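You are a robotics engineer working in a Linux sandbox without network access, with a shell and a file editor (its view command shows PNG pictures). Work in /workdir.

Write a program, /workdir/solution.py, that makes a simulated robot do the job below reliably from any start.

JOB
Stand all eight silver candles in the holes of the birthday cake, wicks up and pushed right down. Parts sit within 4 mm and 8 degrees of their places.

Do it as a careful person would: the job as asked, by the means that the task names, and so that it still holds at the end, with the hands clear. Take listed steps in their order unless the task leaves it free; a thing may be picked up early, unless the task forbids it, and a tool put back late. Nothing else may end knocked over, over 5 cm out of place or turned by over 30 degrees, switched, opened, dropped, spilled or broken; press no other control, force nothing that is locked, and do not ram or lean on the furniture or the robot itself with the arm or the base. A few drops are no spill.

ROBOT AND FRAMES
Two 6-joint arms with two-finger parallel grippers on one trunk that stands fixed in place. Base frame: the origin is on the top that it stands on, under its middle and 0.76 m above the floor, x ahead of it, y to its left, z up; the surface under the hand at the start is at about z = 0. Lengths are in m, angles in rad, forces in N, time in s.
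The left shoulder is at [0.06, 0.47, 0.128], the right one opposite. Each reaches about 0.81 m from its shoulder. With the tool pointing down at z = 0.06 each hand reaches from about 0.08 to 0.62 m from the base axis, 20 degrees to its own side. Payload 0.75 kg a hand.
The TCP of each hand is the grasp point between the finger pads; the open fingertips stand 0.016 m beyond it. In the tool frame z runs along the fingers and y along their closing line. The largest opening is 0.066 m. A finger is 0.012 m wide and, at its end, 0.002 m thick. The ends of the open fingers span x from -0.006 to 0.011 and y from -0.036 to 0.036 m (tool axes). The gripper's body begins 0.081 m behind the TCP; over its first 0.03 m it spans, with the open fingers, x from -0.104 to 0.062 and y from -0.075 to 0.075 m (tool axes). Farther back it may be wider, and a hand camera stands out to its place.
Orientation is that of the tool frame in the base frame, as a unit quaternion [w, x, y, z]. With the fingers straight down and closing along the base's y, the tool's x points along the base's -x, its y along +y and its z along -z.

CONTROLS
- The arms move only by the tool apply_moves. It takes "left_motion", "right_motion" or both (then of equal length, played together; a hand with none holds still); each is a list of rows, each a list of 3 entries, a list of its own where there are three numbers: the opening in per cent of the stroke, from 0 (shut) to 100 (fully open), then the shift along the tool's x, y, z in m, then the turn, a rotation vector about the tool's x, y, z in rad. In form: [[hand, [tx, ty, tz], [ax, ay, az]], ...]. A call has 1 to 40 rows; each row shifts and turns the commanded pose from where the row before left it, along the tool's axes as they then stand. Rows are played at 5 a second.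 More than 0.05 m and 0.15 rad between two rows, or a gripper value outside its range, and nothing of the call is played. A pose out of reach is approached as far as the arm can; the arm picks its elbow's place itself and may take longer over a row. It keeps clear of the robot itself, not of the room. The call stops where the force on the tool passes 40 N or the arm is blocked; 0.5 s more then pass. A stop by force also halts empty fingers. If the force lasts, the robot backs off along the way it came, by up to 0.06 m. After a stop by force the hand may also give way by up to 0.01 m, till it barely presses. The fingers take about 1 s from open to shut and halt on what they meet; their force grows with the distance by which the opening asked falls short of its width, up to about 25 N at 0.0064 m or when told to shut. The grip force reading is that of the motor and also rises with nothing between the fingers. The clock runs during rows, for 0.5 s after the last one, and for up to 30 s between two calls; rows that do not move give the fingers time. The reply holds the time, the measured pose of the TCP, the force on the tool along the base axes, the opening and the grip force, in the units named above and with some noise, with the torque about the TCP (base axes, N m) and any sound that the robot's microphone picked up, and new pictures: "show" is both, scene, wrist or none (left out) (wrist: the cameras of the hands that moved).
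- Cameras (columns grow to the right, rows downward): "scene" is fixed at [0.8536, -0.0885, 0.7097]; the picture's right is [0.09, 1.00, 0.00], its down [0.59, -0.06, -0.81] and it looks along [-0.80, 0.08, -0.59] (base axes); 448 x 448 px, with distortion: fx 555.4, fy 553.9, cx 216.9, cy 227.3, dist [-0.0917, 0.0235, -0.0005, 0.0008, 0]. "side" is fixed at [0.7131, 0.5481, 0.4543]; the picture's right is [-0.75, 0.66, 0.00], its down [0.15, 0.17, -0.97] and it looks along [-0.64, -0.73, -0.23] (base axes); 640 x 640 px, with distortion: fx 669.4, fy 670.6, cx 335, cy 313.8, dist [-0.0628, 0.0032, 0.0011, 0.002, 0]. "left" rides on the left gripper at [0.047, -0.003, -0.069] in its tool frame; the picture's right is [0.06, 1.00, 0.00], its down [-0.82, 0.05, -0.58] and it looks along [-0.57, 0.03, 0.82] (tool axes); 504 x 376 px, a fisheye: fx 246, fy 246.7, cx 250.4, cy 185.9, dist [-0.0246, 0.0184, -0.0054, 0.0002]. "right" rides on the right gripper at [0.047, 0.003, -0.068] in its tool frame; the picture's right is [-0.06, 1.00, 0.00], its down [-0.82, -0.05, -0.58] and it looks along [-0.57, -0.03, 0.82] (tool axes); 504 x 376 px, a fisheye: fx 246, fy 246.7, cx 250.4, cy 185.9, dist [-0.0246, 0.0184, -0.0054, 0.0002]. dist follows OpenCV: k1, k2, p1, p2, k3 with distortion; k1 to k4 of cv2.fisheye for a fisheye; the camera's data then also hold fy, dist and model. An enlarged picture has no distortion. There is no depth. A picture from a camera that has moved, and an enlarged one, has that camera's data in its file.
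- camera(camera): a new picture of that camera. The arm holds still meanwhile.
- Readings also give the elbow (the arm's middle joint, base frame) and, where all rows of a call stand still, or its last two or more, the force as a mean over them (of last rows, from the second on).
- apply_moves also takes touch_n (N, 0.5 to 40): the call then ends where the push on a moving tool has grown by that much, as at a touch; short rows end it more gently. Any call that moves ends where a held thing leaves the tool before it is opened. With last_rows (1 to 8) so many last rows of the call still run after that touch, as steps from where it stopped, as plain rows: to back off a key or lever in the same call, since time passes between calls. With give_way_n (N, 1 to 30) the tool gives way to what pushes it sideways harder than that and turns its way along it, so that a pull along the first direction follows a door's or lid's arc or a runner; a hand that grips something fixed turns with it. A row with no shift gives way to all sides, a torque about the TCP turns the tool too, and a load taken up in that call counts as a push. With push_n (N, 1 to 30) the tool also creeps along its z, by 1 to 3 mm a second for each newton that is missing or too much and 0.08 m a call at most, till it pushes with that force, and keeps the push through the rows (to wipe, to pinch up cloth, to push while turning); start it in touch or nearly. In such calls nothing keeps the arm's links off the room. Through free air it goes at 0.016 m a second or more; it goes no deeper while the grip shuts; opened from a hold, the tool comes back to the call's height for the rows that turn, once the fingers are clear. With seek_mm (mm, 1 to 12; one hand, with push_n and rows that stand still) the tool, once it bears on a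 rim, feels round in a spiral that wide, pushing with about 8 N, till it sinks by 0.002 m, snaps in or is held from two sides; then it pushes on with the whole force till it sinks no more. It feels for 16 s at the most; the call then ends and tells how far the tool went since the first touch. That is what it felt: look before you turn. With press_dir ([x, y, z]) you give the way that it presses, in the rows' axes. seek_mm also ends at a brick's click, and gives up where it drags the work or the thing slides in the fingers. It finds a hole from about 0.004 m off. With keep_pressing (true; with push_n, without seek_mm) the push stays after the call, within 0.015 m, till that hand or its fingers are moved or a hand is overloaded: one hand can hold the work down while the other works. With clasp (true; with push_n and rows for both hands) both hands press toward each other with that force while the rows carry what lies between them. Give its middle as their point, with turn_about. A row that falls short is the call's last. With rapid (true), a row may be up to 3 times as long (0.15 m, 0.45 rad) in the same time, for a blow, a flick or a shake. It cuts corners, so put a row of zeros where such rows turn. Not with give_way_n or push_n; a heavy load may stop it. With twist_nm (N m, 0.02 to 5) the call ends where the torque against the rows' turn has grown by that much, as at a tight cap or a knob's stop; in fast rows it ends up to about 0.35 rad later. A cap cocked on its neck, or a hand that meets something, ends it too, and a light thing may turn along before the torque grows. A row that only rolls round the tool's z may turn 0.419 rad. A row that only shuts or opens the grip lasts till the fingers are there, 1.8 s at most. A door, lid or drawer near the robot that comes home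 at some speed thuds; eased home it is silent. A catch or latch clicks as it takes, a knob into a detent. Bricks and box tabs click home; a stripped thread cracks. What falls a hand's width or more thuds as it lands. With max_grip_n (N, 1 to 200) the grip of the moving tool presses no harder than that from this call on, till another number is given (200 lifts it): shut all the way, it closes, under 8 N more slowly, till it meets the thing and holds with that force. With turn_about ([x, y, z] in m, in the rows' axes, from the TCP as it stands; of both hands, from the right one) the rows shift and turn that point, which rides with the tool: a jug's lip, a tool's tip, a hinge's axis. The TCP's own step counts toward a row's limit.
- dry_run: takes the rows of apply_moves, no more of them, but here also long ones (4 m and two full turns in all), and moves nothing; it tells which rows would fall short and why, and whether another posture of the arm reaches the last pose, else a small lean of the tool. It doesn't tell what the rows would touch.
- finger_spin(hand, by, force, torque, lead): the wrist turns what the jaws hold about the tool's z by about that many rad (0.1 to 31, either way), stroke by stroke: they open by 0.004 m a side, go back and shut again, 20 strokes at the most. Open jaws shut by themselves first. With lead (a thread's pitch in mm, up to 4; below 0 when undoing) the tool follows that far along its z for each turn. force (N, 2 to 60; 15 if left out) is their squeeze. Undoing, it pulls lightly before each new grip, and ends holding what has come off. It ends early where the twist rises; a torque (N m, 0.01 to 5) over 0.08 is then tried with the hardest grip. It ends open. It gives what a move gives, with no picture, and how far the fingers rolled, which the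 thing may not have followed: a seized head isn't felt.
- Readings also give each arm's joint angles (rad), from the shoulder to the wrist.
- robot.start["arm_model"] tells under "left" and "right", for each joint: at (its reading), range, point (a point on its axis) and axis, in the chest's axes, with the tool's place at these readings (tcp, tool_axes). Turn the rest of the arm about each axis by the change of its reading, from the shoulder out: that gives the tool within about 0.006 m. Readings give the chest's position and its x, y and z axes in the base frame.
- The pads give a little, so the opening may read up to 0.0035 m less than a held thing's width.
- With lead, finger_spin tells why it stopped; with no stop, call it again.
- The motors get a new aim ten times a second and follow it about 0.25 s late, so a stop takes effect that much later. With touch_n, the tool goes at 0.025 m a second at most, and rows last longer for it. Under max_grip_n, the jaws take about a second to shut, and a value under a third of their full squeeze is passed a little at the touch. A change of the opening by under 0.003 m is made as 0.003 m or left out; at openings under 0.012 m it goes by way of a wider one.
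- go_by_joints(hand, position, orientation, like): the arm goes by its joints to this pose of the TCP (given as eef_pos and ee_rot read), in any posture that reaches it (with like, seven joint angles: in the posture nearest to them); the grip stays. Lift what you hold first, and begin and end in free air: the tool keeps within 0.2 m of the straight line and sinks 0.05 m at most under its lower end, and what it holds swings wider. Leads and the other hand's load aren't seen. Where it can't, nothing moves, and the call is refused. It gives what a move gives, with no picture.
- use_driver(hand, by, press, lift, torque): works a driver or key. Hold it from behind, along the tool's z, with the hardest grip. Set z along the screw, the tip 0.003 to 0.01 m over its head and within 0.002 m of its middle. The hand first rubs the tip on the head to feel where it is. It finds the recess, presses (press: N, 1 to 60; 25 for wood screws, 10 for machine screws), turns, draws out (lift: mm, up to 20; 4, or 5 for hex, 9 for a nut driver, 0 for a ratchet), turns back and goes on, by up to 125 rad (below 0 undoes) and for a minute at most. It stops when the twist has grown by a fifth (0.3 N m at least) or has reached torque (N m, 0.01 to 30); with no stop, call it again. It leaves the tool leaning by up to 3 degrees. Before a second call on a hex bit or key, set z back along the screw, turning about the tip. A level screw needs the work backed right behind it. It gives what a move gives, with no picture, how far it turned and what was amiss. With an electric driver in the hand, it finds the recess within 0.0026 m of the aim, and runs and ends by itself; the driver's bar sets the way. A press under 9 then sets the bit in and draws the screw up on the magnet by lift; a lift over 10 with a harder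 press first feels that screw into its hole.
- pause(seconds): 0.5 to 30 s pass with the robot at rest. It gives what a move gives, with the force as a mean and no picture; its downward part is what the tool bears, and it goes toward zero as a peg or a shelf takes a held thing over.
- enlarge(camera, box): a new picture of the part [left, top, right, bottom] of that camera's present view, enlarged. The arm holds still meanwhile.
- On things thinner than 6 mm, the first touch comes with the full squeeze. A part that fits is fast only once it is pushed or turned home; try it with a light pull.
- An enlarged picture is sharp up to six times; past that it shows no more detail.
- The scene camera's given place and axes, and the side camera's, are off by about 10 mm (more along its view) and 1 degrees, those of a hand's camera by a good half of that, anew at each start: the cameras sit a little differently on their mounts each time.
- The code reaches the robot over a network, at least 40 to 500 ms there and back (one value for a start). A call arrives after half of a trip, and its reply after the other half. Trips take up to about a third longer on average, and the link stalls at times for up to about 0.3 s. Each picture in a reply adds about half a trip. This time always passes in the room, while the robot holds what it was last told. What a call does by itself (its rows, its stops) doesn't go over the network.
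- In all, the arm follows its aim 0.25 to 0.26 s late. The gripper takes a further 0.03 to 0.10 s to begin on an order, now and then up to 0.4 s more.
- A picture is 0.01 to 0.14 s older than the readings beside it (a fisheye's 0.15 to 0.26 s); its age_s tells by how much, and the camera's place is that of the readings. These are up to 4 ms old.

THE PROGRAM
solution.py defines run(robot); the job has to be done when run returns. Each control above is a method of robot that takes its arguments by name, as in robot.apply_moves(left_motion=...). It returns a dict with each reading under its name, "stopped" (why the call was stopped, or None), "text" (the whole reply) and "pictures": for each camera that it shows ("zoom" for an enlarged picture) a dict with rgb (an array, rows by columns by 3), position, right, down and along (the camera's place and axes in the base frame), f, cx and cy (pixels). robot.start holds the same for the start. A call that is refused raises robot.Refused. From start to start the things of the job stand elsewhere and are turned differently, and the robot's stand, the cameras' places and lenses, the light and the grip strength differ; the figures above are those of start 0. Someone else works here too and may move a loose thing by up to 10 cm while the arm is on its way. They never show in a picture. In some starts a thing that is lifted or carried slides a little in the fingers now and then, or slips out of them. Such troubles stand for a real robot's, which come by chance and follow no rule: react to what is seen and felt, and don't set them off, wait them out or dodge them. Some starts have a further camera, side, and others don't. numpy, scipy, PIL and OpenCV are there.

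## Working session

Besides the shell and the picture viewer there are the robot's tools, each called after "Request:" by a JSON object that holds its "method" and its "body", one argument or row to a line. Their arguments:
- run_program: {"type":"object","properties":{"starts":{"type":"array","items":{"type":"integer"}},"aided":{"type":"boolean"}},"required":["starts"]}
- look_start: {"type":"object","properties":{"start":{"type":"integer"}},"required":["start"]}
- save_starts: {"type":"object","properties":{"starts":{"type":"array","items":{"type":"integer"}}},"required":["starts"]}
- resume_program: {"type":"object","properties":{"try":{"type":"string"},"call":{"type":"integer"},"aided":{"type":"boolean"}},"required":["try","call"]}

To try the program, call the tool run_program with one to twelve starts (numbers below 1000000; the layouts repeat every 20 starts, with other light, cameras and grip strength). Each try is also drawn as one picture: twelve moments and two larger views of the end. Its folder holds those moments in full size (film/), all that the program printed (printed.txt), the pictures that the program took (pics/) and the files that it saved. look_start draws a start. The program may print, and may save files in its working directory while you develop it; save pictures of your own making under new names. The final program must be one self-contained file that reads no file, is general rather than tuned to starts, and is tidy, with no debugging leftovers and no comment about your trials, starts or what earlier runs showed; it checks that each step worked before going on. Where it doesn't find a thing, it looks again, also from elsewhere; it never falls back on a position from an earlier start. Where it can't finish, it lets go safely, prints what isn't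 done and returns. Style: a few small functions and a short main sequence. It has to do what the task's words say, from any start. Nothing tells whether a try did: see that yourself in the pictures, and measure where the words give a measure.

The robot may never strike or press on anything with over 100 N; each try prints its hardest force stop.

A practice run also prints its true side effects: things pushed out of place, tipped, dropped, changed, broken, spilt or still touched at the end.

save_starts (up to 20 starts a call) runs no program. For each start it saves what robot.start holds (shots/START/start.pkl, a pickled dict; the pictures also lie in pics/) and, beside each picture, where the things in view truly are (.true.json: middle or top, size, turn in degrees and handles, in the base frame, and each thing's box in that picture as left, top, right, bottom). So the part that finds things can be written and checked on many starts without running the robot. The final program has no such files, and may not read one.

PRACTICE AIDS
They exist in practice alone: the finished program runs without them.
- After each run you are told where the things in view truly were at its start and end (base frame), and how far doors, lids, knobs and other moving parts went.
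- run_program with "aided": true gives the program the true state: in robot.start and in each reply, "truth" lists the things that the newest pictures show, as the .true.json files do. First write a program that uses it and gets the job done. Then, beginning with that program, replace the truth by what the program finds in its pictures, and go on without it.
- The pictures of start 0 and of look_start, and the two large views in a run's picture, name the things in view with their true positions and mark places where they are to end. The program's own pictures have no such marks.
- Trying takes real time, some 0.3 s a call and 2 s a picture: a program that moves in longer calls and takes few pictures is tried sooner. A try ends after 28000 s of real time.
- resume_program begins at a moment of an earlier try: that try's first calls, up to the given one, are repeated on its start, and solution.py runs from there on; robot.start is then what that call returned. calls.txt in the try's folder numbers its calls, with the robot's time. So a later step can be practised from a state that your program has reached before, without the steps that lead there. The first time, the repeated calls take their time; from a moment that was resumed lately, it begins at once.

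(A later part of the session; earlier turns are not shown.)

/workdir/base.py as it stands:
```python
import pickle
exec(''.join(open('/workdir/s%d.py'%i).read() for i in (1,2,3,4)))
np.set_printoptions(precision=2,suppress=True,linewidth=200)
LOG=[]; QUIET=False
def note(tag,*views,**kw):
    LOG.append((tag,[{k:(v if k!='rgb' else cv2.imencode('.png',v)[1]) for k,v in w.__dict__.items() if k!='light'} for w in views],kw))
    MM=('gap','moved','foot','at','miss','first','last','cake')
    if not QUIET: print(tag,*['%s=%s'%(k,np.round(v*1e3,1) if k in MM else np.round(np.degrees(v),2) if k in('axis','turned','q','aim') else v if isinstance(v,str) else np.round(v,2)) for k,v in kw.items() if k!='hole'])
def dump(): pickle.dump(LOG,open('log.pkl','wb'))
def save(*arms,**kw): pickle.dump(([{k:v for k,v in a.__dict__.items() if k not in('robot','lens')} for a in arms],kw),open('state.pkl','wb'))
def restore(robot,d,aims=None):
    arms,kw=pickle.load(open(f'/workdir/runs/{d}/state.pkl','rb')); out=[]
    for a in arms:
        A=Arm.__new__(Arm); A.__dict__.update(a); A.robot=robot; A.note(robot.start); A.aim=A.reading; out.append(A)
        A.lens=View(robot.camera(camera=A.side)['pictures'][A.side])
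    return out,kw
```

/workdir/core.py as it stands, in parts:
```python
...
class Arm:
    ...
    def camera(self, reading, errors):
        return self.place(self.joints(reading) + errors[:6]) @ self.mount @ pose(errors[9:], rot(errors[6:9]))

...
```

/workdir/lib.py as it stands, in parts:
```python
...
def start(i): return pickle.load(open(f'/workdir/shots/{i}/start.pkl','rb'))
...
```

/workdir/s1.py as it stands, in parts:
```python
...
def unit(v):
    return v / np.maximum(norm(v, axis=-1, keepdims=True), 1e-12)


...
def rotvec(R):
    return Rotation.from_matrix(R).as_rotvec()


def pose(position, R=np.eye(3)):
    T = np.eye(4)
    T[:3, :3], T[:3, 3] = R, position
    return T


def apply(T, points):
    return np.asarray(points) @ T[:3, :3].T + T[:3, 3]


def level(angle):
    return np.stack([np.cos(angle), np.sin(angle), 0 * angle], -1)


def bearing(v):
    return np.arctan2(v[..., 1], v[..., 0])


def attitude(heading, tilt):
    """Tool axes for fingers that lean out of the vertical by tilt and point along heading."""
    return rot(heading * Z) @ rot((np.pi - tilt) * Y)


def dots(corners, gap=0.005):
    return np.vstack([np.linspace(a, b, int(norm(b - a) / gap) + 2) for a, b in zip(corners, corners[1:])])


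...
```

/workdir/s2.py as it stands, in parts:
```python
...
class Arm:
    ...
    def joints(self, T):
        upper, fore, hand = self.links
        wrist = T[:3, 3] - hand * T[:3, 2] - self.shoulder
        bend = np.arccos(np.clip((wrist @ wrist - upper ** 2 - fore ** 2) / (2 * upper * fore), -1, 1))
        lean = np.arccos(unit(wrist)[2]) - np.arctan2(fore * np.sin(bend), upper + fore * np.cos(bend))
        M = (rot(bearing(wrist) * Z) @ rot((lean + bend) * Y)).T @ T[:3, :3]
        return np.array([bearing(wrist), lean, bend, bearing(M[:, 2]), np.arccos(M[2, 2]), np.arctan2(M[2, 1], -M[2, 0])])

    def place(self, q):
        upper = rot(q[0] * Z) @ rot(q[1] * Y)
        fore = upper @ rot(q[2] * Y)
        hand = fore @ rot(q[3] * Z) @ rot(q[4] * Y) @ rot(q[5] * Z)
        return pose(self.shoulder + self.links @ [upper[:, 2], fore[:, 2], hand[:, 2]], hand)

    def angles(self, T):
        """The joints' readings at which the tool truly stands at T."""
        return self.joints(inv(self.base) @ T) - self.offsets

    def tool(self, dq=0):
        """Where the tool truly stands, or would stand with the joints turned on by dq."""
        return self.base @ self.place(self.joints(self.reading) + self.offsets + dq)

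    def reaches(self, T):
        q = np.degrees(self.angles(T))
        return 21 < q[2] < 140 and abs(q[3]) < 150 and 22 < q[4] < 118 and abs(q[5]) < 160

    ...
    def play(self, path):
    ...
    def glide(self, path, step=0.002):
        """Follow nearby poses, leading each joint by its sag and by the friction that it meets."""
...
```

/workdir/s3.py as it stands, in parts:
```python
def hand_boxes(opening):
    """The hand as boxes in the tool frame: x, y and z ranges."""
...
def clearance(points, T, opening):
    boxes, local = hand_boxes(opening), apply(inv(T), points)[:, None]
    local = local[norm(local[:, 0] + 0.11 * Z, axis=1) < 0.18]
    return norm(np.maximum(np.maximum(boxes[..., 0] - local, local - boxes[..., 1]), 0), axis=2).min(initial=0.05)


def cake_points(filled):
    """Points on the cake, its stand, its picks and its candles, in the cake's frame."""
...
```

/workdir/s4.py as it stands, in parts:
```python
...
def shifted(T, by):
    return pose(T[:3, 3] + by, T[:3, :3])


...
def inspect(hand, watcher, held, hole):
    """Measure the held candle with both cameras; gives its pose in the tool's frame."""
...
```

```bash
cd /workdir
cat > t17.py <<'E'
from base import *
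from lib import start
class R: start=start(0)
A=Arm(R,'right')
def stance(foot,heading,lean,fwd=0): return pose(foot,rot(heading*Z)@rot(lean*X)@rot(fwd*Y))
names='HGFEDCBA'
for grip in (0.045,0.052,0.063):
  for i in (0,):
    hole=HOLES[i]; pts=cake_points(HOLES[:i]); res=[]
    for tilt in (55,60,65,70,75,80):
      best={}
      for h in range(-20,135,3):
        G=pose(grip*Z,attitude(0,np.radians(tilt))); hh=np.radians(h)
        for side in (1,-1):
            st=[(stance(hole+z*Z,hh,side*np.radians(l))@G,o) for l,z,o in ((16,.012,.004),(12,0,.004),(6,-.005,.004),(0,-.012,.004),(0,-.016,.010))]
            st+= [(shifted(st[-1][0],-d*level(hh)),.010) for d in (.015,.03,.05)]
            c=min(clearance(pts,T,o) for T,o in st)
            cc=min(cKDTree(pts[600:]).query(apply(stance(hole+z*Z,hh,side*np.radians(l)),dots([0*Z,.127*Z])))[0].min() for l,z in ((16,.012),(12,0),(6,-.005)))-.003
            ok=all(A.reaches(pose([.47,y,0])@T) for T,o in st for y in (-.07,-.17))
            k=(h>70,side)
            if ok and min(c,cc)>best.get(k,(0,))[0]: best[k]=(min(c,cc),h,c,cc)
      print(grip,names[i],tilt,{k:(v[1],round(v[2]*1e3,1),round(v[3]*1e3,1)) for k,v in sorted(best.items())})
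E
python t17.py | sed 's/np.float64//g'
```

```text
0.045 H 55 {}
0.045 H 60 {(False, 1): (1, (0.3), (21.4))}
0.045 H 65 {(False, 1): (1, (0.3), (21.4))}
0.045 H 70 {}
0.045 H 75 {(True, 1): (109, (0.7), (32.6))}
0.045 H 80 {(True, 1): (112, (2.9), (32.3))}
0.052 H 55 {}
0.052 H 60 {(False, 1): (-2, (0.4), (19.8))}
0.052 H 65 {(False, 1): (-2, (2.4), (19.8))}
0.052 H 70 {}
0.052 H 75 {}
0.052 H 80 {(True, 1): (109, (0.7), (32.6))}
0.063 H 55 {}
0.063 H 60 {}
0.063 H 65 {(False, 1): (-2, (0.8), (19.8))}
0.063 H 70 {(False, 1): (-2, (2.0), (19.8))}
0.063 H 75 {(False, 1): (-2, (2.0), (19.8))}
0.063 H 80 {(True, 1): (109, (0.7), (32.6))}
```

```bash
cd /workdir && cat > t17.py <<'E'
from base import *
from lib import start
class R: start=start(0)
A=Arm(R,'right')
def stance(foot,heading,lean,fwd=0): return pose(foot,rot(heading*Z)@rot(lean*X)@rot(fwd*Y))
def why(points,T,o):
    boxes, local = hand_boxes(o), apply(inv(T), points)[:, None]
    d=norm(np.maximum(np.maximum(boxes[..., 0] - local, local - boxes[..., 1]), 0), axis=2); i,j=np.unravel_index(d.argmin(),d.shape)
    return '%.1f pt%s loc%s'%(d.min()*1e3,(points[i]*1e3).round().astype(int),(local[i,0]*1e3).round().astype(int))
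hole=HOLES[0]; pts=cake_points([])
for grip,tilt,h,side in ((.052,65,0,1),(.052,65,15,1),(.052,65,15,-1),(.045,70,15,1),(.052,80,115,1),(.052,80,125,1)):
    G=pose(grip*Z,attitude(0,np.radians(tilt))); hh=np.radians(h)
    st=[(stance(hole+z*Z,hh,side*np.radians(l))@G,o) for l,z,o in ((16,.012,.004),(12,0,.004),(6,-.005,.004),(0,-.012,.004),(0,-.016,.010))]
    st+= [(shifted(st[-1][0],-d*level(hh)),.010) for d in (.015,.03)]
    print(grip,tilt,h,side)
    for T,o in st: print('    ',why(pts,T,o),np.degrees(A.angles(pose([.47,-.07,0])@T)).round(),np.degrees(A.angles(pose([.47,-.17,0])@T)).round()[2])
E
python t17.py; python - <<'E'
import cv2
a=cv2.imread('/workdir/start0/pics/000_scene.png'); b=cv2.imread('/workdir/start0/pics/000_side.png'); print(a.shape,b.shape)
E
ls runs/024_start20/film runs/024_start20/pics | head -60
```

```text
0.052 65 0 1
     1.5 pt[  24 -120  282] loc[-24 -28 -38] [ 47.  22.  83. -70.  38. 101.] 98.0
     5.2 pt[  25 -114  254] loc[ -8 -32 -30] [ 48.  24.  82. -71.  40. 100.] 98.0
     5.3 pt[ 24 -45 286] loc[-30  33 -40] [ 49.  26.  80. -70.  44.  94.] 97.0
     4.3 pt[ 24 -38 275] loc[-30  30 -40] [ 50.  28.  78. -70.  48.  89.] 96.0
     3.5 pt[ 24 -34 266] loc[-26  34 -38] [ 50.  28.  78. -71.  47.  90.] 96.0
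     5.8 pt[-55 -72 192] loc[ 69  -4 -65] [ 52.  27.  81. -72.  48.  92.] 99.0
     6.7 pt[-67 -60 192] loc[ 68   8 -62] [ 53.  25.  83. -72.  50.  93.] 101.0
0.052 65 15 1
     0.0 pt[  24 -118  294] loc[-27 -15 -52] [ 40.  18.  88. -63.  19.  86.] 100.0
     0.0 pt[  24 -120  282] loc[-26 -24 -52] [ 42.  20.  88. -68.  21.  88.] 101.0
     1.2 pt[  20 -115  254] loc[ -2 -31 -44] [ 43.  21.  87. -69.  25.  85.] 101.0
     8.6 pt[  20 -115  254] loc[ -5 -39 -45] [ 45.  23.  86. -71.  29.  83.] 101.0
     5.4 pt[  25 -114  254] loc[-10 -38 -43] [ 45.  23.  86. -73.  28.  84.] 101.0
     7.8 pt[ -51 -102  190] loc[ 71  -7 -65] [ 46.  21.  90. -74.  29.  87.] 104.0
     7.7 pt[-69 -91 190] loc[ 71   8 -65] [ 47.  18.  93. -76.  30.  89.] 107.0
0.052 65 15 -1
     0.0 pt[ 24 -34 266] loc[-12  20 -21] [ 50.  25.  78. -69.  41.  65.] 95.0
     1.0 pt[ 24 -32 262] loc[-18  25 -23] [ 49.  25.  81. -70.  38.  71.] 97.0
     6.2 pt[ 24 -34 266] loc[-23  30 -26] [ 47.  24.  83. -70.  33.  76.] 99.0
     8.6 pt[  20 -115  254] loc[ -5 -39 -45] [ 45.  23.  86. -71.  29.  83.] 101.0
     5.4 pt[  25 -114  254] loc[-10 -38 -43] [ 45.  23.  86. -73.  28.  84.] 101.0
     7.8 pt[ -51 -102  190] loc[ 71  -7 -65] [ 46.  21.  90. -74.  29.  87.] 104.0
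     7.7 pt[-69 -91 190] loc[ 71   8 -65] [ 47.  18.  93. -76.  30.  89.] 107.0
0.045 70 15 1
     0.0 pt[  24 -120  282] loc[-28 -21 -49] [ 42.  19.  91. -90.  20. 114.] 104.0
     0.0 pt[  24 -120  268] loc[-25 -27 -48] [ 43.  20.  92. -92.  22. 113.] 105.0
     1.2 pt[  20 -115  254] loc[-12 -31 -46] [ 44.  22.  91. -90.  25. 107.] 105.0
     0.0 pt[-35 -83 192] loc[ 59   7 -68] [ 46.  23.  90. -90.  29. 101.] 105.0
     0.0 pt[ -51 -102  190] loc[ 64  -7 -88] [ 46.  23.  90. -91.  29. 103.] 105.0
     0.0 pt[-69 -91 190] loc[ 64   8 -88] [ 47.  21.  93. -92.  30. 105.] 108.0
     0.0 pt[-69 -91 190] loc[ 59   8 -73] [ 48.  19.  96. -93.  31. 106.] 111.0
0.052 80 115 1
     22.0 pt[  30 -120  254] loc[ 20  51 -37] [ 16.  75.   0.  84. 104. -60.] 28.0
     21.0 pt[  30 -120  254] loc[  5  50 -39] [ 16.  67.  17.  81. 102. -74.] 33.0
     15.3 pt[  30 -120  254] loc[ -5  45 -41] [ 16.  63.  26.  80. 100. -85.] 39.0
     8.1 pt[  30 -120  254] loc[-16  38 -43] [ 16.  59.  34.  79.  98. -95.] 44.0
     5.1 pt[  30 -120  254] loc[-20  38 -44] [ 16.  60.  35.  79.  98. -96.] 45.0
     9.4 pt[  30 -120  254] loc[-23  38 -29] [ 14.  60.  33.  79. 100. -95.] 42.0
     16.3 pt[  30 -121  254] loc[-25  39 -15] [ 13.  61.  31.  79. 102. -95.] 39.0
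0.052 80 125 1
     27.3 pt[ 24 -34 266] loc[-16  18  39] [ 17.  76.   0.  85. 112. -62.] 0.0
     28.8 pt[  29 -116  254] loc[  4  56 -28] [ 17.  76.   0.  85. 111. -67.] 0.0
     23.2 pt[  29 -116  254] loc[ -7  50 -30] [ 17.  77.   0.  84. 111. -73.] 14.0
     16.0 pt[  29 -116  254] loc[-18  43 -32] [ 17.  77.   0.  84. 110. -80.] 25.0
     13.1 pt[  29 -116  254] loc[-22  43 -32] [ 17.  77.   0.  84. 110. -80.] 26.0
     17.2 pt[  30 -120  254] loc[-24  44 -22] [ 15.  77.   0.  84. 111. -80.] 19.0
     24.9 pt[  30 -120  254] loc[-27  44  -7] [ 14.  78.   0.  84. 113. -81.] 5.0
(448, 448, 3) (640, 640, 3)
runs/024_start20/film:
00_168s.png
01_179s.png
02_199s.png
03_205s.png
04_208s.png
05_214s.png
06_217s.png
07_219s.png
08_221s.png
09_223s.png
10_231s.png
11_231s.png

runs/024_start20/pics:
115_right.json
115_right.png
116_left.json
116_left.png
118_zoom.json
118_zoom.png
119_zoom.json
119_zoom.png
120_right.json
120_right.png
121_zoom.json
121_zoom.png
127_zoom.json
127_zoom.png
128_zoom.json
128_zoom.png
129_right.json
129_right.png
130_zoom.json
130_zoom.png
140_zoom.json
140_zoom.png
141_zoom.json
141_zoom.png
142_right.json
142_right.png
143_zoom.json
143_zoom.png
149_scene.json
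149_scene.png
152_scene.json
152_scene.png
154_scene.json
154_scene.png
156_scene.json
156_scene.png
158_scene.json
158_scene.png
160_scene.json
160_scene.png
162_scene.json
162_scene.png
164_scene.json
164_scene.png
166_scene.json
```

View /workdir/runs/024_start20/film.png

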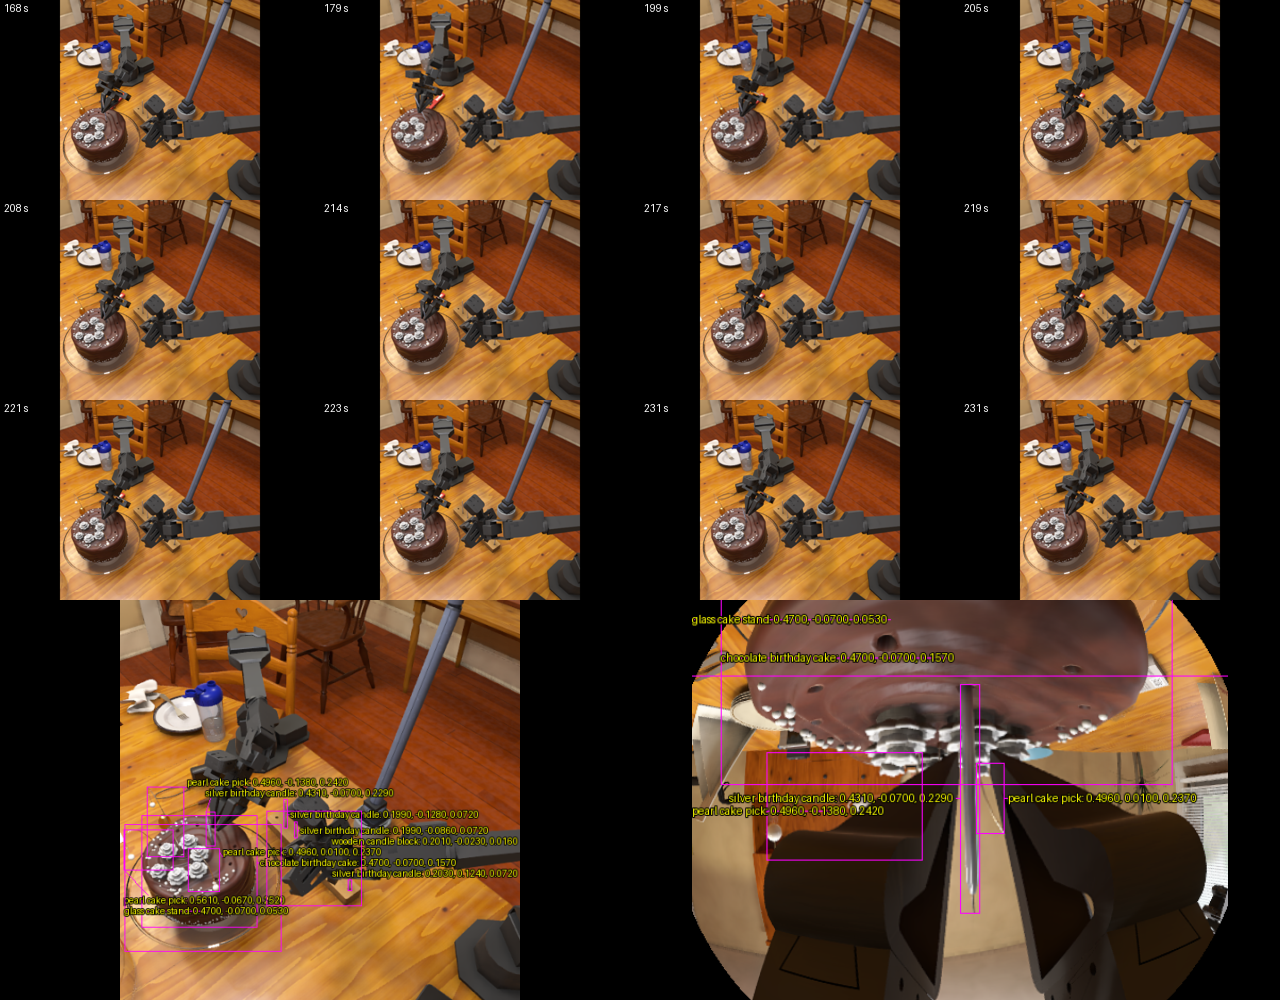

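```bash
cd /workdir && cat > t17.py <<'E'
from base import *
from lib import start
class R: start=start(0)
A=Arm(R,'right'); print(np.degrees(R.start['arm_model']['right']['range']))
def stance(foot,heading,lean,psi): return pose(foot,rot(lean*np.cross(Z,level(heading+psi)))@rot(heading*Z))
hole=HOLES[0]; pts=cake_points([])
for y in (-.07,-.12):
 for grip,tip in ((0.052,0),(0.052,0.006),(0.063,0),(0.075,0),(0.085,0)):
    out=[]
    for tilt in (55,60,65,70,75,80):
      best=(0,)
      G=pose(grip*Z,attitude(0,np.radians(tilt)))@pose(-tip*Z)
      for h in range(90,140,2):
        hh=np.radians(h)
        for psi in (-90,-120,-150,180):
            st=[(stance(hole+z*Z,hh,np.radians(l),np.radians(psi))@G,o) for l,z,o in ((15,.010,.004),(12,0,.004),(6,-.005,.004),(1,-.012,.004),(1,-.016,.009))]
            if not all(A.reaches(pose([.47,y,0])@T) for T,o in st): continue
            c=min(clearance(pts,T,o) for T,o in st)
            if c>best[0]+1e-4: best=(c,h,psi)
      out.append('%d: %.1f %s'%(tilt,best[0]*1e3,best[1:]))
    print(y,grip,tip,' | '.join(out))
E
python t17.py | sed 's/np.float64//g'
```

```text
[[-175.  175.]
 [-104.   70.]
 [   0.    0.]
 [   2.  178.]
 [-175.  175.]
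 [-105.  126.]
 [-175.  175.]]
-0.07 0.052 0 55: 3.4 (112, 180) | 60: 4.7 (114, 180) | 65: 6.2 (116, 180) | 70: 6.2 (116, 180) | 75: 7.8 (118, 180) | 80: 10.2 (120, 180)
-0.07 0.052 0.006 55: 3.6 (112, 180) | 60: 5.4 (114, 180) | 65: 7.5 (116, 180) | 70: 8.1 (116, 180) | 75: 9.9 (118, 180) | 80: 10.1 (118, 180)
-0.07 0.063 0 55: 3.7 (112, 180) | 60: 5.2 (114, 180) | 65: 5.1 (114, 180) | 70: 6.9 (116, 180) | 75: 8.9 (118, 180) | 80: 9.4 (118, 180)
-0.07 0.075 0 55: 4.5 (110, 180) | 60: 5.6 (112, 180) | 65: 7.0 (114, 180) | 70: 6.8 (114, 180) | 75: 8.3 (116, 180) | 80: 9.8 (118, 180)
-0.07 0.085 0 55: 2.4 (108, 180) | 60: 4.4 (110, 180) | 65: 6.0 (112, 180) | 70: 7.4 (114, 180) | 75: 8.8 (116, 180) | 80: 8.7 (116, 180)
-0.12 0.052 0 55: 7.4 (118, 180) | 60: 7.6 (118, 180) | 65: 8.9 (120, 180) | 70: 9.1 (120, 180) | 75: 11.1 (122, 180) | 80: 12.0 (122, 180)
-0.12 0.052 0.006 55: 7.0 (116, 180) | 60: 8.9 (118, 180) | 65: 9.3 (118, 180) | 70: 10.9 (120, 180) | 75: 12.6 (122, 180) | 80: 12.9 (122, 180)
-0.12 0.063 0 55: 7.2 (116, 180) | 60: 8.7 (118, 180) | 65: 8.6 (118, 180) | 70: 10.5 (120, 180) | 75: 10.8 (120, 180) | 80: 12.1 (122, 180)
-0.12 0.075 0 55: 7.4 (114, 180) | 60: 8.8 (116, 180) | 65: 10.1 (118, 180) | 70: 9.9 (118, 180) | 75: 11.3 (120, 180) | 80: 11.3 (120, 180)
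-0.12 0.085 0 55: 4.6 (112, 180) | 60: 6.8 (114, 180) | 65: 8.9 (116, 180) | 70: 10.3 (118, 180) | 75: 10.1 (118, 180) | 80: 11.4 (120, 180)
```

```bash
cd /workdir && cat > flow.py <<'E'
from base import *
import base
def leaning(hand,ref,held,foot,axis):
    candle=inv(hand.cake)@ref@held
    c=np.cross(candle[:3,2],axis)
    return hand.cake@pose(foot,rot(unit(c)*np.arcsin(norm(c)))@candle[:3,:3])@inv(held)
def run(robot):
  try:
    (hand,watcher),kw=restore(robot,'014_start20'); hole=HOLES[4]+[.00055,.00015,0]; base.QUIET=True
    hand.friction=np.radians([.18,.66,.5,.25,.33,.2]); hand.sag=np.radians([0,-.5,0,0,0,0])
    held=inv(kw['hover'])@pose(kw['hover'][:3,3]-GRIP*Z); ref=kw['hover']
    held=inspect(hand,watcher,held,hole)
    foot=lambda:(inv(hand.cake)@hand.tool()@held)[:3,3]-hole
    u=level(bearing(ref[:3,2])-np.pi); v=np.cross(Z,u); B=np.array([u,v,Z])
    def at(th,du,z,off=0): return leaning(hand,ref,held,hole+(np.array([du,0,z])+off)@B/1e3,np.cos(np.radians(th))*Z+np.sin(np.radians(th))*u)
    def picks(tag):
        r=robot.camera(camera='scene'); print('      picks',tag,[(t['yaw'],t['tilt']) for t in sorted(r['truth'],key=lambda t:t['centre'][1]) if 'pick' in t['name']])
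    for off in ((0,0,0),(0,1,0),(0,-1,0),(1,0,0),(-1,0,0),(0,0,.7),(0,0,-.7)):
        hand.glide([at(17,-2,14,off)],0.004); hand.glide([at(15.5,-2,10,off)])
        h0=held; held=inspect(hand,watcher,held,hole); print('TRY',off,'inhand',(inv(h0)@held)[:3,3]*1e3,'foot',B@foot()*1e3,end=' ')
        old=hand.cake,watcher.cake; log=[]
        for P in ([(14.3,-2,5)],[(13.2,-2,2)],[(12.3,-2,-.2)],[(10.5,2,-1.1)],[(8.5,1,-3)],[(6,.4,-5)]):
            q=hand.joints(hand.reading); hand.glide([at(*p,off) for p in P]); log.append((B@foot()*1e3-off).round(1))
            if off==(0,0,0): print(np.degrees(hand.joints(hand.reading)-q))
        print(*log)
        h0=held; held=inspect(hand,watcher,held,hole)
        print('   => foot',B@foot()*1e3,'inhand',(inv(h0)@held)[:3,3]*1e3,np.degrees(rotvec((inv(h0)@held)[:3,:3])),'sink %.1f'%((watcher.cake-old[1])[2,3]*1e3),end='')
        hand.glide([at(6,0,5),at(10,0,14)]); hand.cake,watcher.cake=old; picks('')
  finally: dump()
E
```

```text
(no output)
```

Request:
{"method": "resume_program", "body": {
  "try": "014_start20",
  "call": 88,
  "aided": true
}}

```text
start 20: the program ran to its end; ended at 379 s after 162 calls; force stops 0; side effects: candle is still touched; picture: runs/025_start20/film.png
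truly, at the start (base frame, m): silver birthday candle middle [0.203, 0.124, 0.072], turned 179.0 degrees; silver birthday candle middle [0.202, 0.082, 0.072], turned 179.0 degrees; silver birthday candle middle [0.202, 0.04, 0.072], turned 179.0 degrees; silver birthday candle middle [0.201, -0.002, 0.072], turned 179.0 degrees; silver birthday candle middle [0.2, -0.044, 0.072], turned 179.0 degrees; silver birthday candle middle [0.199, -0.086, 0.072], turned 179.0 degrees; silver birthday candle middle [0.199, -0.128, 0.072], turned 179.0 degrees; silver birthday candle middle [0.198, -0.17, 0.072], turned 179.0 degrees; pearl cake pick middle [0.496, -0.138, 0.242], turned -90.0 degrees; pearl cake pick middle [0.496, 0.01, 0.237], turned 90.0 degrees; chocolate birthday cake middle [0.47, -0.07, 0.157], turned 0.0 degrees; pearl cake pick middle [0.561, -0.066, 0.252], turned 0.0 degrees; greeting card middle [0.501, 0.52, 0.074], turned -85.0 degrees; black mobile phone middle [0.29, 0.44, 0.005], turned -80.0 degrees; phone side button middle [0.324, 0.408, 0.005], slid to -0.0 (shut 0.0, open 0.001); glass cake stand middle [0.47, -0.07, 0.053], turned 180.0 degrees
truly, at the end (base frame, m): silver birthday candle middle [0.203, 0.124, 0.072], turned 179.0 degrees; silver birthday candle middle [0.202, 0.082, 0.072], turned 179.0 degrees; silver birthday candle middle [0.202, 0.04, 0.072], turned 179.0 degrees; silver birthday candle middle [0.201, -0.002, 0.072], turned 179.0 degrees; silver birthday candle middle [0.2, -0.044, 0.072], turned 179.0 degrees; silver birthday candle middle [0.199, -0.086, 0.072], turned 179.0 degrees; silver birthday candle middle [0.199, -0.128, 0.072], turned 179.0 degrees; silver birthday candle middle [0.42, -0.073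, 0.268], turned 180.0 degrees; pearl cake pick middle [0.495, -0.138, 0.242], turned -90.0 degrees; pearl cake pick middle [0.496, 0.01, 0.237], turned 90.0 degrees; chocolate birthday cake middle [0.47, -0.07, 0.157], turned 0.0 degrees; pearl cake pick middle [0.561, -0.067, 0.252], turned -2.0 degrees; glass cake stand middle [0.47, -0.07, 0.053], turned 180.0 degrees; wooden candle block middle [0.201, -0.023, 0.016], turned -91.0 degrees; lighter safety slide middle [0.285, -0.28, 0.011], slid to -0.0 (shut 0.0, open 0.008); red candle lighter middle [0.305, -0.304, 0.011], turned 20.0 degrees
truly, parts that move: phone side button slides from 0 (shut) to 1 (open) mm: -0 at the start, -0 to -0 on the way, -0 at the end; lighter safety slide slides from 0 (shut) to 8 (open) mm: -0 at the start, -0 to -0 on the way, -0 at the end
TRY (0, 0, 0) inhand [-0.13  0.07 -0.2 ] foot [-3.48 -0.26 10.71] [-0.34  0.29 -0.37  2.42 -0.64 -2.18]
[-0.17  0.38 -0.26  0.6   0.51 -0.53]
[-0.34  0.2  -1.11  3.39 -0.24 -3.  ]
[ 0.04  0.04 -0.6   2.42  0.92 -2.5 ]
[-0.7   0.57 -1.9   4.48  0.17 -4.24]
[-0.82  0.81 -2.24  4.81  0.79 -4.17]
[-2.2 -1.3  5. ] [-2.9  1.2  1.9] [-1.6 -0.7  0.3] [ 1.8  0.8 -1.6] [ 1.6 -0.2 -3.1] [ 1.1 -0.3 -5.2]
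   => foot [-0.36 -0.54 -4.5 ] inhand [0.92 0.55 0.25] [ 0.38 -1.15 -0.  ] sink 0.0      picks  [(-90.0, 1), (0.0, 1), (90.0, 1)]
TRY (0, 1, 0) inhand [-0.42  0.42 -0.1 ] foot [-2.84 -0.72 10.94] [-0.9  0.6  5.1] [-3.  -0.   1.5] [-1.8 -0.1  0.5] [ 2.1  0.4 -2.8] [ 1.8  0.5 -3.3] [ 1.1  0.4 -6.4]
   => foot [-0.55  0.72 -5.39] inhand [1.24 0.28 0.26] [ 0.18 -1.61 -0.  ] sink 0.0      picks  [(-90.0, 1), (0.0, 1), (90.0, 1)]
TRY (0, -1, 0) inhand [-0.44  0.03  0.  ] foot [-2.31 -1.74 10.93] [-3.2  1.3  6.1] [-1.1 -0.7  0.8] [-1.4  0.1  0.5] [ 2.3  1.1 -1.4] [ 1.5  1.4 -3.5] [-0.4 -0.3 -4.8]
   => foot [-0.46 -0.41 -4.55] inhand [-0.27 -0.93 -0.25] [-0.96 -0.02 -0.  ] sink -0.0      picks  [(-90.0, 1), (-1.0, 1), (90.0, 1)]
TRY (1, 0, 0) inhand [-0.47  0.43  0.3 ] foot [-2.25 -0.32 11.98] [-2.6  1.2  5.5] [-1.4 -0.9  1.6] [-1.1  0.6  0.1] [0.3 0.5 0.5] [ 1.2  0.5 -3. ] [ 0.8 -0.5 -5.6]
   => foot [-0.32 -0.31 -5.25] inhand [ 1.74  0.18 -0.25] [ 0.18 -1.91  0.  ] sink 0.0      picks  [(-90.0, 1), (-1.0, 1), (90.0, 1)]
TRY (-1, 0, 0) inhand [-0.33  0.47  0.25] foot [-3.7  -1.55 12.  ] [-2.1  0.7  5.1] [-1.9 -1.5  2.9] [-1.2  1.3  0.9] [ 1.2  1.3 -1.3] [ 0.9 -0.1 -4.3] [ 0.4  0.1 -6.3]
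   => foot [-0.6   0.16 -5.63] inhand [-0.36 -0.4   0.25] [-0.39 -0.04 -0.  ] sink -0.0      picks  [(-90.0, 1), (-1.0, 1), (90.0, 1)]
TRY (0, 0, 0.7) inhand [-0.39  0.07 -0.  ] foot [-2.46  0.57 12.16] [-1.6 -0.9  5.7] [-1.3  1.2  1.9] [-2.  -0.6 -0.4] [ 2.   0.3 -0.1] [ 0.7  0.2 -3.7] [ 1.   0.8 -6.5]
   => foot [-0.41  0.81 -5.32] inhand [ 0.64 -0.01 -0.25] [-0.05 -0.59 -0.  ] sink 0.0      picks  [(-90.0, 1), (-1.0, 1), (90.0, 1)]
TRY (0, 0, -0.7) inhand [-0.05  0.1   0.3 ] foot [-2.47  0.77 11.35] [-2.1 -0.6  6.5] [-1.4  1.1  2.6] [-1.9 -1.   0.9] [ 1.3  0.4 -2. ] [ 1.9  0.4 -3.9] [ 1.2 -0.3 -5.1]
   => foot [-0.83 -0.17 -5.79] inhand [ 1.48  0.14 -0.5 ] [ 0.19 -1.79  0.  ] sink -0.0      picks  [(-90.0, 1), (-2.0, 1), (90.0, 1)]
```

```bash
cd /workdir && head -12 runs/025_start20/printed.txt
```

```text
TRY (0, 0, 0) inhand [-0.13  0.07 -0.2 ] foot [-3.48 -0.26 10.71] [-0.34  0.29 -0.37  2.42 -0.64 -2.18]
[-0.17  0.38 -0.26  0.6   0.51 -0.53]
[-0.34  0.2  -1.11  3.39 -0.24 -3.  ]
[ 0.04  0.04 -0.6   2.42  0.92 -2.5 ]
[-0.7   0.57 -1.9   4.48  0.17 -4.24]
[-0.82  0.81 -2.24  4.81  0.79 -4.17]
[-2.2 -1.3  5. ] [-2.9  1.2  1.9] [-1.6 -0.7  0.3] [ 1.8  0.8 -1.6] [ 1.6 -0.2 -3.1] [ 1.1 -0.3 -5.2]
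   => foot [-0.36 -0.54 -4.5 ] inhand [0.92 0.55 0.25] [ 0.38 -1.15 -0.  ] sink 0.0      picks  [(-90.0, 1), (0.0, 1), (90.0, 1)]
TRY (0, 1, 0) inhand [-0.42  0.42 -0.1 ] foot [-2.84 -0.72 10.94] [-0.9  0.6  5.1] [-3.  -0.   1.5] [-1.8 -0.1  0.5] [ 2.1  0.4 -2.8] [ 1.8  0.5 -3.3] [ 1.1  0.4 -6.4]
   => foot [-0.55  0.72 -5.39] inhand [1.24 0.28 0.26] [ 0.18 -1.61 -0.  ] sink 0.0      picks  [(-90.0, 1), (0.0, 1), (90.0, 1)]
TRY (0, -1, 0) inhand [-0.44  0.03  0.  ] foot [-2.31 -1.74 10.93] [-3.2  1.3  6.1] [-1.1 -0.7  0.8] [-1.4  0.1  0.5] [ 2.3  1.1 -1.4] [ 1.5  1.4 -3.5] [-0.4 -0.3 -4.8]
   => foot [-0.46 -0.41 -4.55] inhand [-0.27 -0.93 -0.25] [-0.96 -0.02 -0.  ] sink -0.0      picks  [(-90.0, 1), (-1.0, 1), (90.0, 1)]
```

```bash
cd /workdir
cat > flow.py <<'E'
from base import *
import base
def stance(foot,heading,lean): return pose(foot,rot(heading*Z)@rot(-lean*Y))
def run(robot):
    hand,watcher=Arm(robot,'right'),Arm(robot,'left'); watcher.go(PARK); hand.grip(0)
    G=pose(GRIP*Z,attitude(0,np.radians(60))); out=[]
    for hole,h in (((.40,-.22,.27),15),((.50,-.27,.25),110)):
        hole=np.array(hole); h=np.radians(h); u=-level(h); B=np.array([u,np.cross(Z,u),Z])
        at=lambda th,du,z: stance(hole+np.array([du,0,z])@B/1e3,h,np.radians(th))@G
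        hand.go(pose((.33,-.27,.38),attitude(h,1))); hand.go(at(10,0,20))
        # friction test
        q=hand.joints(hand.aim); lags=[]
        for s in (1,-1,1,-1,1,-1):
            hand.play([hand.place(q+s*np.radians([1,1,-1.5,1.5,1.5,1.5]))]*2); lags.append(s*(hand.joints(hand.aim)-hand.joints(hand.reading))*np.sign([1,1,-1,1,1,1]))
        F=np.mean(lags,0); print('F',np.degrees(F))
        for k in (1,.7,.4):
            hand.friction=F*k; hand.sag=np.radians([0,-.5,0,0,0,0]); E=[]
            for rep in range(4):
                hand.glide([at(6,0,5),at(10,0,14)]); hand.glide([at(18,-2,15)],0.004); hand.glide([at(16,-2,10)]); e=[]
                for p in ((14.3,-2,5),(13.2,-2,2),(12.3,-2,-.2),(10.5,2,-1.1),(8.5,1,-3)):
                    hand.glide([at(*p)]); e.append(B@((hand.tool()@inv(G))-at(*p)@inv(G))[:3,3]*1e3)
                E.append(e)
            E=np.array(E); print(k,'rms by step',*np.sqrt((E**2).mean(0)).round(1),'mean',E[:,1:].mean((0,1)))
E
```

```text
(no output)
```

Request:
{"method": "run_program", "body": {
  "starts": [20,25,32],
  "aided": true
}}

```text
start 20: the program ran to its end; ended at 454 s after 211 calls; force stops 0; side effects: none; picture: runs/026_start20/film.png
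truly, at the start (base frame, m): silver birthday candle middle [0.203, 0.124, 0.072], turned 179.0 degrees; silver birthday candle middle [0.202, 0.082, 0.072], turned 179.0 degrees; silver birthday candle middle [0.202, 0.04, 0.072], turned 179.0 degrees; silver birthday candle middle [0.201, -0.002, 0.072], turned 179.0 degrees; silver birthday candle middle [0.2, -0.044, 0.072], turned 179.0 degrees; silver birthday candle middle [0.199, -0.086, 0.072], turned 179.0 degrees; silver birthday candle middle [0.199, -0.128, 0.072], turned 179.0 degrees; silver birthday candle middle [0.198, -0.17, 0.072], turned 179.0 degrees; pearl cake pick middle [0.496, -0.138, 0.242], turned -90.0 degrees; pearl cake pick middle [0.496, 0.01, 0.237], turned 90.0 degrees; chocolate birthday cake middle [0.47, -0.07, 0.157], turned 0.0 degrees; pearl cake pick middle [0.561, -0.066, 0.252], turned 0.0 degrees; greeting card middle [0.501, 0.52, 0.074], turned -85.0 degrees; black mobile phone middle [0.29, 0.44, 0.005], turned -80.0 degrees; phone side button middle [0.324, 0.408, 0.005], slid to -0.0 (shut 0.0, open 0.001); glass cake stand middle [0.47, -0.07, 0.053], turned 180.0 degrees
truly, at the end (base frame, m): silver birthday candle middle [0.203, 0.124, 0.072], turned 179.0 degrees; silver birthday candle middle [0.202, 0.082, 0.072], turned 179.0 degrees; silver birthday candle middle [0.202, 0.04, 0.072], turned 179.0 degrees; silver birthday candle middle [0.201, -0.002, 0.072], turned 179.0 degrees; silver birthday candle middle [0.2, -0.044, 0.072], turned 179.0 degrees; silver birthday candle middle [0.199, -0.086, 0.072], turned 179.0 degrees; silver birthday candle middle [0.199, -0.128, 0.072], turned 179.0 degrees; silver birthday candle middle [0.198, -0.17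, 0.072], turned 179.0 degrees; pearl cake pick middle [0.496, -0.138, 0.242], turned -90.0 degrees; pearl cake pick middle [0.561, -0.066, 0.252], turned 0.0 degrees; chocolate birthday cake middle [0.47, -0.07, 0.157], turned 0.0 degrees; pearl cake pick middle [0.496, 0.01, 0.237], turned 90.0 degrees; glass cake stand middle [0.47, -0.07, 0.053], turned 180.0 degrees; brass candle snuffer middle [0.348, -0.367, 0.018], turned -2.0 degrees; greeting card middle [0.501, 0.52, 0.074], turned -85.0 degrees; phone side button middle [0.324, 0.408, 0.005], slid to -0.0 (shut 0.0, open 0.001)
truly, parts that move: phone side button slides from 0 (shut) to 1 (open) mm: -0 at the start, -0 to -0 on the way, -0 at the end; lighter trigger slides from 0 (shut) to 7 (open) mm: -0 at the start, -0 to -0 on the way, -0 at the end
F [0.14 0.5  0.52 0.18 0.27 0.05]
1 rms by step [0.4 0.8 0.3] [0.4 0.7 0.7] [0.8 1.3 0.2] [1.2 1.  1.2] [0.4 1.1 0.6] mean [ 0.07 -0.08  0.11]
0.7 rms by step [0.4 0.6 0.6] [0.1 0.6 0.9] [0.5 0.3 0.6] [1.1 1.  0.5] [0.6 0.4 1. ] mean [-0.16  0.22 -0.  ]
0.4 rms by step [0.5 0.8 0.7] [0.9 0.7 1. ] [0.5 0.6 1.1] [0.7 0.5 0.8] [0.6 1.  0.7] mean [-0.08  0.26  0.  ]
F [-0.02  0.86  0.45  0.18  0.33  0.11]
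1 rms by step [0.8 0.9 0.7] [0.7 0.5 0.7] [0.9 0.2 0.7] [0.4 0.9 2.4] [0.6 1.1 3.6] mean [0.38 0.03 0.29]
0.7 rms by step [0.8 0.3 1. ] [1.  0.5 0.7] [0.6 0.4 0.5] [0.9 1.1 2.7] [0.4 0.9 1.1] mean [0.15 0.07 0.25]
0.4 rms by step [0.4 0.7 3. ] [0.8 0.7 1.7] [1.2 0.5 1.1] [0.5 0.8 3. ] [0.5 0.3 1.4] mean [0.37 0.05 0.  ]

start 25: the program ran to its end; ended at 474 s after 211 calls; force stops 0; side effects: none; picture: runs/026_start25/film.png
truly, at the start (base frame, m): silver birthday candle middle [0.137, 0.081, 0.072], turned -161.0 degrees; silver birthday candle middle [0.151, 0.042, 0.072], turned -161.0 degrees; silver birthday candle middle [0.165, 0.002, 0.072], turned -161.0 degrees; silver birthday candle middle [0.179, -0.037, 0.072], turned -161.0 degrees; silver birthday candle middle [0.193, -0.077, 0.072], turned -161.0 degrees; silver birthday candle middle [0.207, -0.117, 0.072], turned -161.0 degrees; silver birthday candle middle [0.221, -0.156, 0.072], turned -161.0 degrees; silver birthday candle middle [0.235, -0.196, 0.072], turned -161.0 degrees; pearl cake pick middle [0.496, -0.138, 0.242], turned -90.0 degrees; chocolate birthday cake middle [0.47, -0.07, 0.157], turned 0.0 degrees; greeting card middle [0.501, 0.52, 0.074], turned -85.0 degrees; pearl cake pick middle [0.561, -0.066, 0.252], turned 0.0 degrees; pearl cake pick middle [0.496, 0.01, 0.237], turned 90.0 degrees; black mobile phone middle [0.29, 0.44, 0.005], turned -80.0 degrees; phone side button middle [0.324, 0.408, 0.005], slid to -0.0 (shut 0.0, open 0.001); lighter safety slide middle [0.285, -0.28, 0.011], slid to -0.0 (shut 0.0, open 0.008)
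truly, at the end (base frame, m): silver birthday candle middle [0.137, 0.081, 0.072], turned -161.0 degrees; silver birthday candle middle [0.151, 0.042, 0.072], turned -161.0 degrees; silver birthday candle middle [0.165, 0.002, 0.072], turned -161.0 degrees; silver birthday candle middle [0.179, -0.037, 0.072], turned -161.0 degrees; silver birthday candle middle [0.193, -0.077, 0.072], turned -161.0 degrees; silver birthday candle middle [0.207, -0.117, 0.072], turned -161.0 degrees; silver birthday candle middle [0.221, -0.156, 0.072], turned -161.0 degrees; silver birthday candle middle [0.235, -0.196, 0.072], turned -161.0 degrees; pearl cake pick middle [0.496, -0.138, 0.242], turned -90.0 degrees; pearl cake pick middle [0.561, -0.066, 0.252], turned 0.0 degrees; chocolate birthday cake middle [0.47, -0.07, 0.157], turned 0.0 degrees; pearl cake pick middle [0.496, 0.01, 0.237], turned 90.0 degrees; glass cake stand middle [0.47, -0.07, 0.053], turned 180.0 degrees; brass candle snuffer middle [0.348, -0.367, 0.018], turned -2.0 degrees; greeting card middle [0.501, 0.52, 0.074], turned -85.0 degrees; black mobile phone middle [0.29, 0.44, 0.005], turned -80.0 degrees
truly, parts that move: phone side button slides from 0 (shut) to 1 (open) mm: -0 at the start, -0 to -0 on the way, -0 at the end; lighter safety slide slides from 0 (shut) to 8 (open) mm: -0 at the start, -0 to -0 on the way, -0 at the end; lighter trigger slides from 0 (shut) to 7 (open) mm: -0 at the start, -0 to -0 on the way, -0 at the end
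F [0.02 0.41 0.51 0.27 0.13 0.1 ]
1 rms by step [0.6 1.  0.4] [0.2 0.7 0.7] [0.4 0.4 1.2] [0.8 0.7 0.5] [0.8 1.  1.1] mean [ 0.04 -0.07  0.07]
0.7 rms by step [0.7 0.9 0.6] [0.7 0.8 0.7] [0.4 1.2 0.7] [0.8 0.7 2.1] [0.9 1.2 1.6] mean [-0.01 -0.31 -0.22]
0.4 rms by step [0.4 0.9 0.5] [0.6 0.8 0.4] [0.9 0.4 1.2] [1.  0.6 3.2] [1.1 0.8 2.7] mean [-0.1  -0.16 -0.19]
F [-0.11  0.82  0.37  0.23  0.29  0.03]
1 rms by step [1.9 0.8 1.1] [1.7 0.3 1. ] [1.6 0.4 1. ] [2.1 0.6 0.8] [2.8 1.1 0.8] mean [ 1.92  0.11 -0.26]
0.7 rms by step [2.  1.  3.4] [1.2 0.6 1.7] [1.6 0.4 1.7] [0.8 0.7 1.3] [2.  0.7 0.7] mean [ 1.37  0.1  -0.44]
0.4 rms by step [1.4 1.1 4.4] [1.  0.6 1.7] [0.9 0.4 1.2] [0.5 1.1 2.4] [1.3 0.5 2.1] mean [ 0.76 -0.16 -0.43]

start 32: the program ran to its end; ended at 480 s after 211 calls; force stops 0; side effects: none; picture: runs/026_start32/film.png
truly, at the start (base frame, m): silver birthday candle middle [0.236, 0.195, 0.072], turned -180.0 degrees; silver birthday candle middle [0.236, 0.153, 0.072], turned -180.0 degrees; silver birthday candle middle [0.236, 0.111, 0.072], turned -180.0 degrees; silver birthday candle middle [0.236, 0.069, 0.072], turned -180.0 degrees; silver birthday candle middle [0.236, 0.027, 0.072], turned -180.0 degrees; silver birthday candle middle [0.237, -0.015, 0.072], turned -180.0 degrees; silver birthday candle middle [0.237, -0.057, 0.072], turned -180.0 degrees; silver birthday candle middle [0.237, -0.099, 0.072], turned -180.0 degrees; blue flip cap middle [0.172, -0.621, 0.197], turned to 170.0 degrees (shut 0.0, open 170.0); camera power button middle [0.242, -0.448, 0.06], slid to -0.0 (shut 0.0, open 0.002); camera shutter button middle [0.218, -0.441, 0.06], slid to -0.0 (shut 0.0, open 0.002); blue shaker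 lid middle [0.124, -0.629, 0.179], turned 180.0 degrees; pearl cake pick middle [0.496, 0.011, 0.237], turned 90.0 degrees; black compact camera middle [0.25, -0.45, 0.03], turned -15.0 degrees; camera battery flap middle [0.2, -0.437, 0.029], turned to 0.0 degrees (shut 0.0, open 110.0); camera wrist strap middle [0.359, -0.472, 0.002]
truly, at the end (base frame, m): silver birthday candle middle [0.236, 0.195, 0.072], turned -180.0 degrees; silver birthday candle middle [0.236, 0.153, 0.072], turned -180.0 degrees; silver birthday candle middle [0.236, 0.111, 0.072], turned -180.0 degrees; silver birthday candle middle [0.236, 0.069, 0.072], turned -180.0 degrees; silver birthday candle middle [0.236, 0.027, 0.072], turned -180.0 degrees; silver birthday candle middle [0.237, -0.015, 0.072], turned -180.0 degrees; silver birthday candle middle [0.237, -0.057, 0.072], turned -180.0 degrees; silver birthday candle middle [0.237, -0.099, 0.072], turned -180.0 degrees; pearl cake pick middle [0.496, -0.138, 0.242], turned -90.0 degrees; pearl cake pick middle [0.561, -0.066, 0.252], turned 0.0 degrees; chocolate birthday cake middle [0.47, -0.07, 0.157], turned 0.0 degrees; pearl cake pick middle [0.496, 0.011, 0.237], turned 90.0 degrees; glass cake stand middle [0.47, -0.07, 0.053], turned -180.0 degrees; brass candle snuffer middle [0.348, -0.367, 0.018], turned -2.0 degrees; greeting card middle [0.501, 0.52, 0.074], turned -85.0 degrees; black mobile phone middle [0.29, 0.44, 0.005], turned -80.0 degrees
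truly, parts that move: blue flip cap turns from 0 (shut) to 170 (open) degrees: 170 at the start, 170 to 170 on the way, 170 at the end; camera power button slides from 0 (shut) to 2 (open) mm: -0 at the start, -0 to -0 on the way, -0 at the end; camera shutter button slides from 0 (shut) to 2 (open) mm: -0 at the start, -0 to -0 on the way, -0 at the end; camera battery flap turns from 0 (shut) to 110 (open) degrees: 0 at the start, 0 to 0 on the way, 0 at the end; lighter safety slide slides from 0 (shut) to 8 (open) mm: -0 at the start, -0 to -0 on the way, -0 at the end; lighter trigger slides from 0 (shut) to 7 (open) mm: -0 at the start, -0 to -0 on the way, -0 at the end
F [0.13 0.45 0.42 0.11 0.18 0.25]
1 rms by step [0.8 1.  0.9] [0.9 1.1 0.6] [0.5 0.8 1. ] [1.3 0.9 1.3] [0.2 1.2 1. ] mean [ 0.07  0.07 -0.02]
0.7 rms by step [0.5 1.2 0.5] [0.6 1.3 0.9] [0.8 1.  0.9] [0.7 0.8 0.9] [0.9 1.  0.7] mean [-0.36  0.01  0.07]
0.4 rms by step [0.5 1.2 1.1] [0.9 0.6 0.9] [0.5 0.4 0.5] [0.7 0.7 2.5] [0.9 1.7 1.5] mean [-0.16 -0.14 -0.17]
F [-0.01  0.84  0.54  0.28  0.26  0.17]
1 rms by step [0.9 0.7 1.6] [0.5 0.5 1.6] [1.3 0.3 1.6] [0.4 0.5 1.8] [0.8 1.2 0.9] mean [0.47 0.11 0.16]
0.7 rms by step [1.  0.7 2.4] [0.2 0.5 0.8] [0.7 0.3 1. ] [0.4 0.8 1.8] [1.4 0.6 1. ] mean [ 0.25 -0.06  0.02]
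0.4 rms by step [0.4 1.  3.5] [0.5 0.5 1.2] [0.6 0.6 0.8] [1.  0.3 2.5] [1.1 0.5 2.5] mean [ 0.03  0.11 -0.05]
```

```bash
cd /workdir && cat > flow.py <<'E'
from base import *
import base
def run(robot):
    (hand,watcher),kw=restore(robot,'014_start20')
    hand.go(shifted(hand.aim,0.04*Z)); d=unit(np.array([-1,.5,-1]))
    hand.go(shifted(hand.aim,0.014*d),0.003)
    for k in range(24):
        q0=hand.joints(hand.reading); a0=hand.joints(hand.aim); p0=hand.reading[:3,3]
        hand.play([shifted(hand.aim,0.00025*d)]*2)
        print(k,'dp',(hand.reading[:3,3]-p0)*1e3,'dq',np.degrees(hand.joints(hand.reading)-q0),'lag',np.degrees(hand.joints(hand.aim)-hand.joints(hand.reading)))
    print('cmd',np.degrees(hand.joints(hand.aim)-a0))
E
```

```text
(no output)
```

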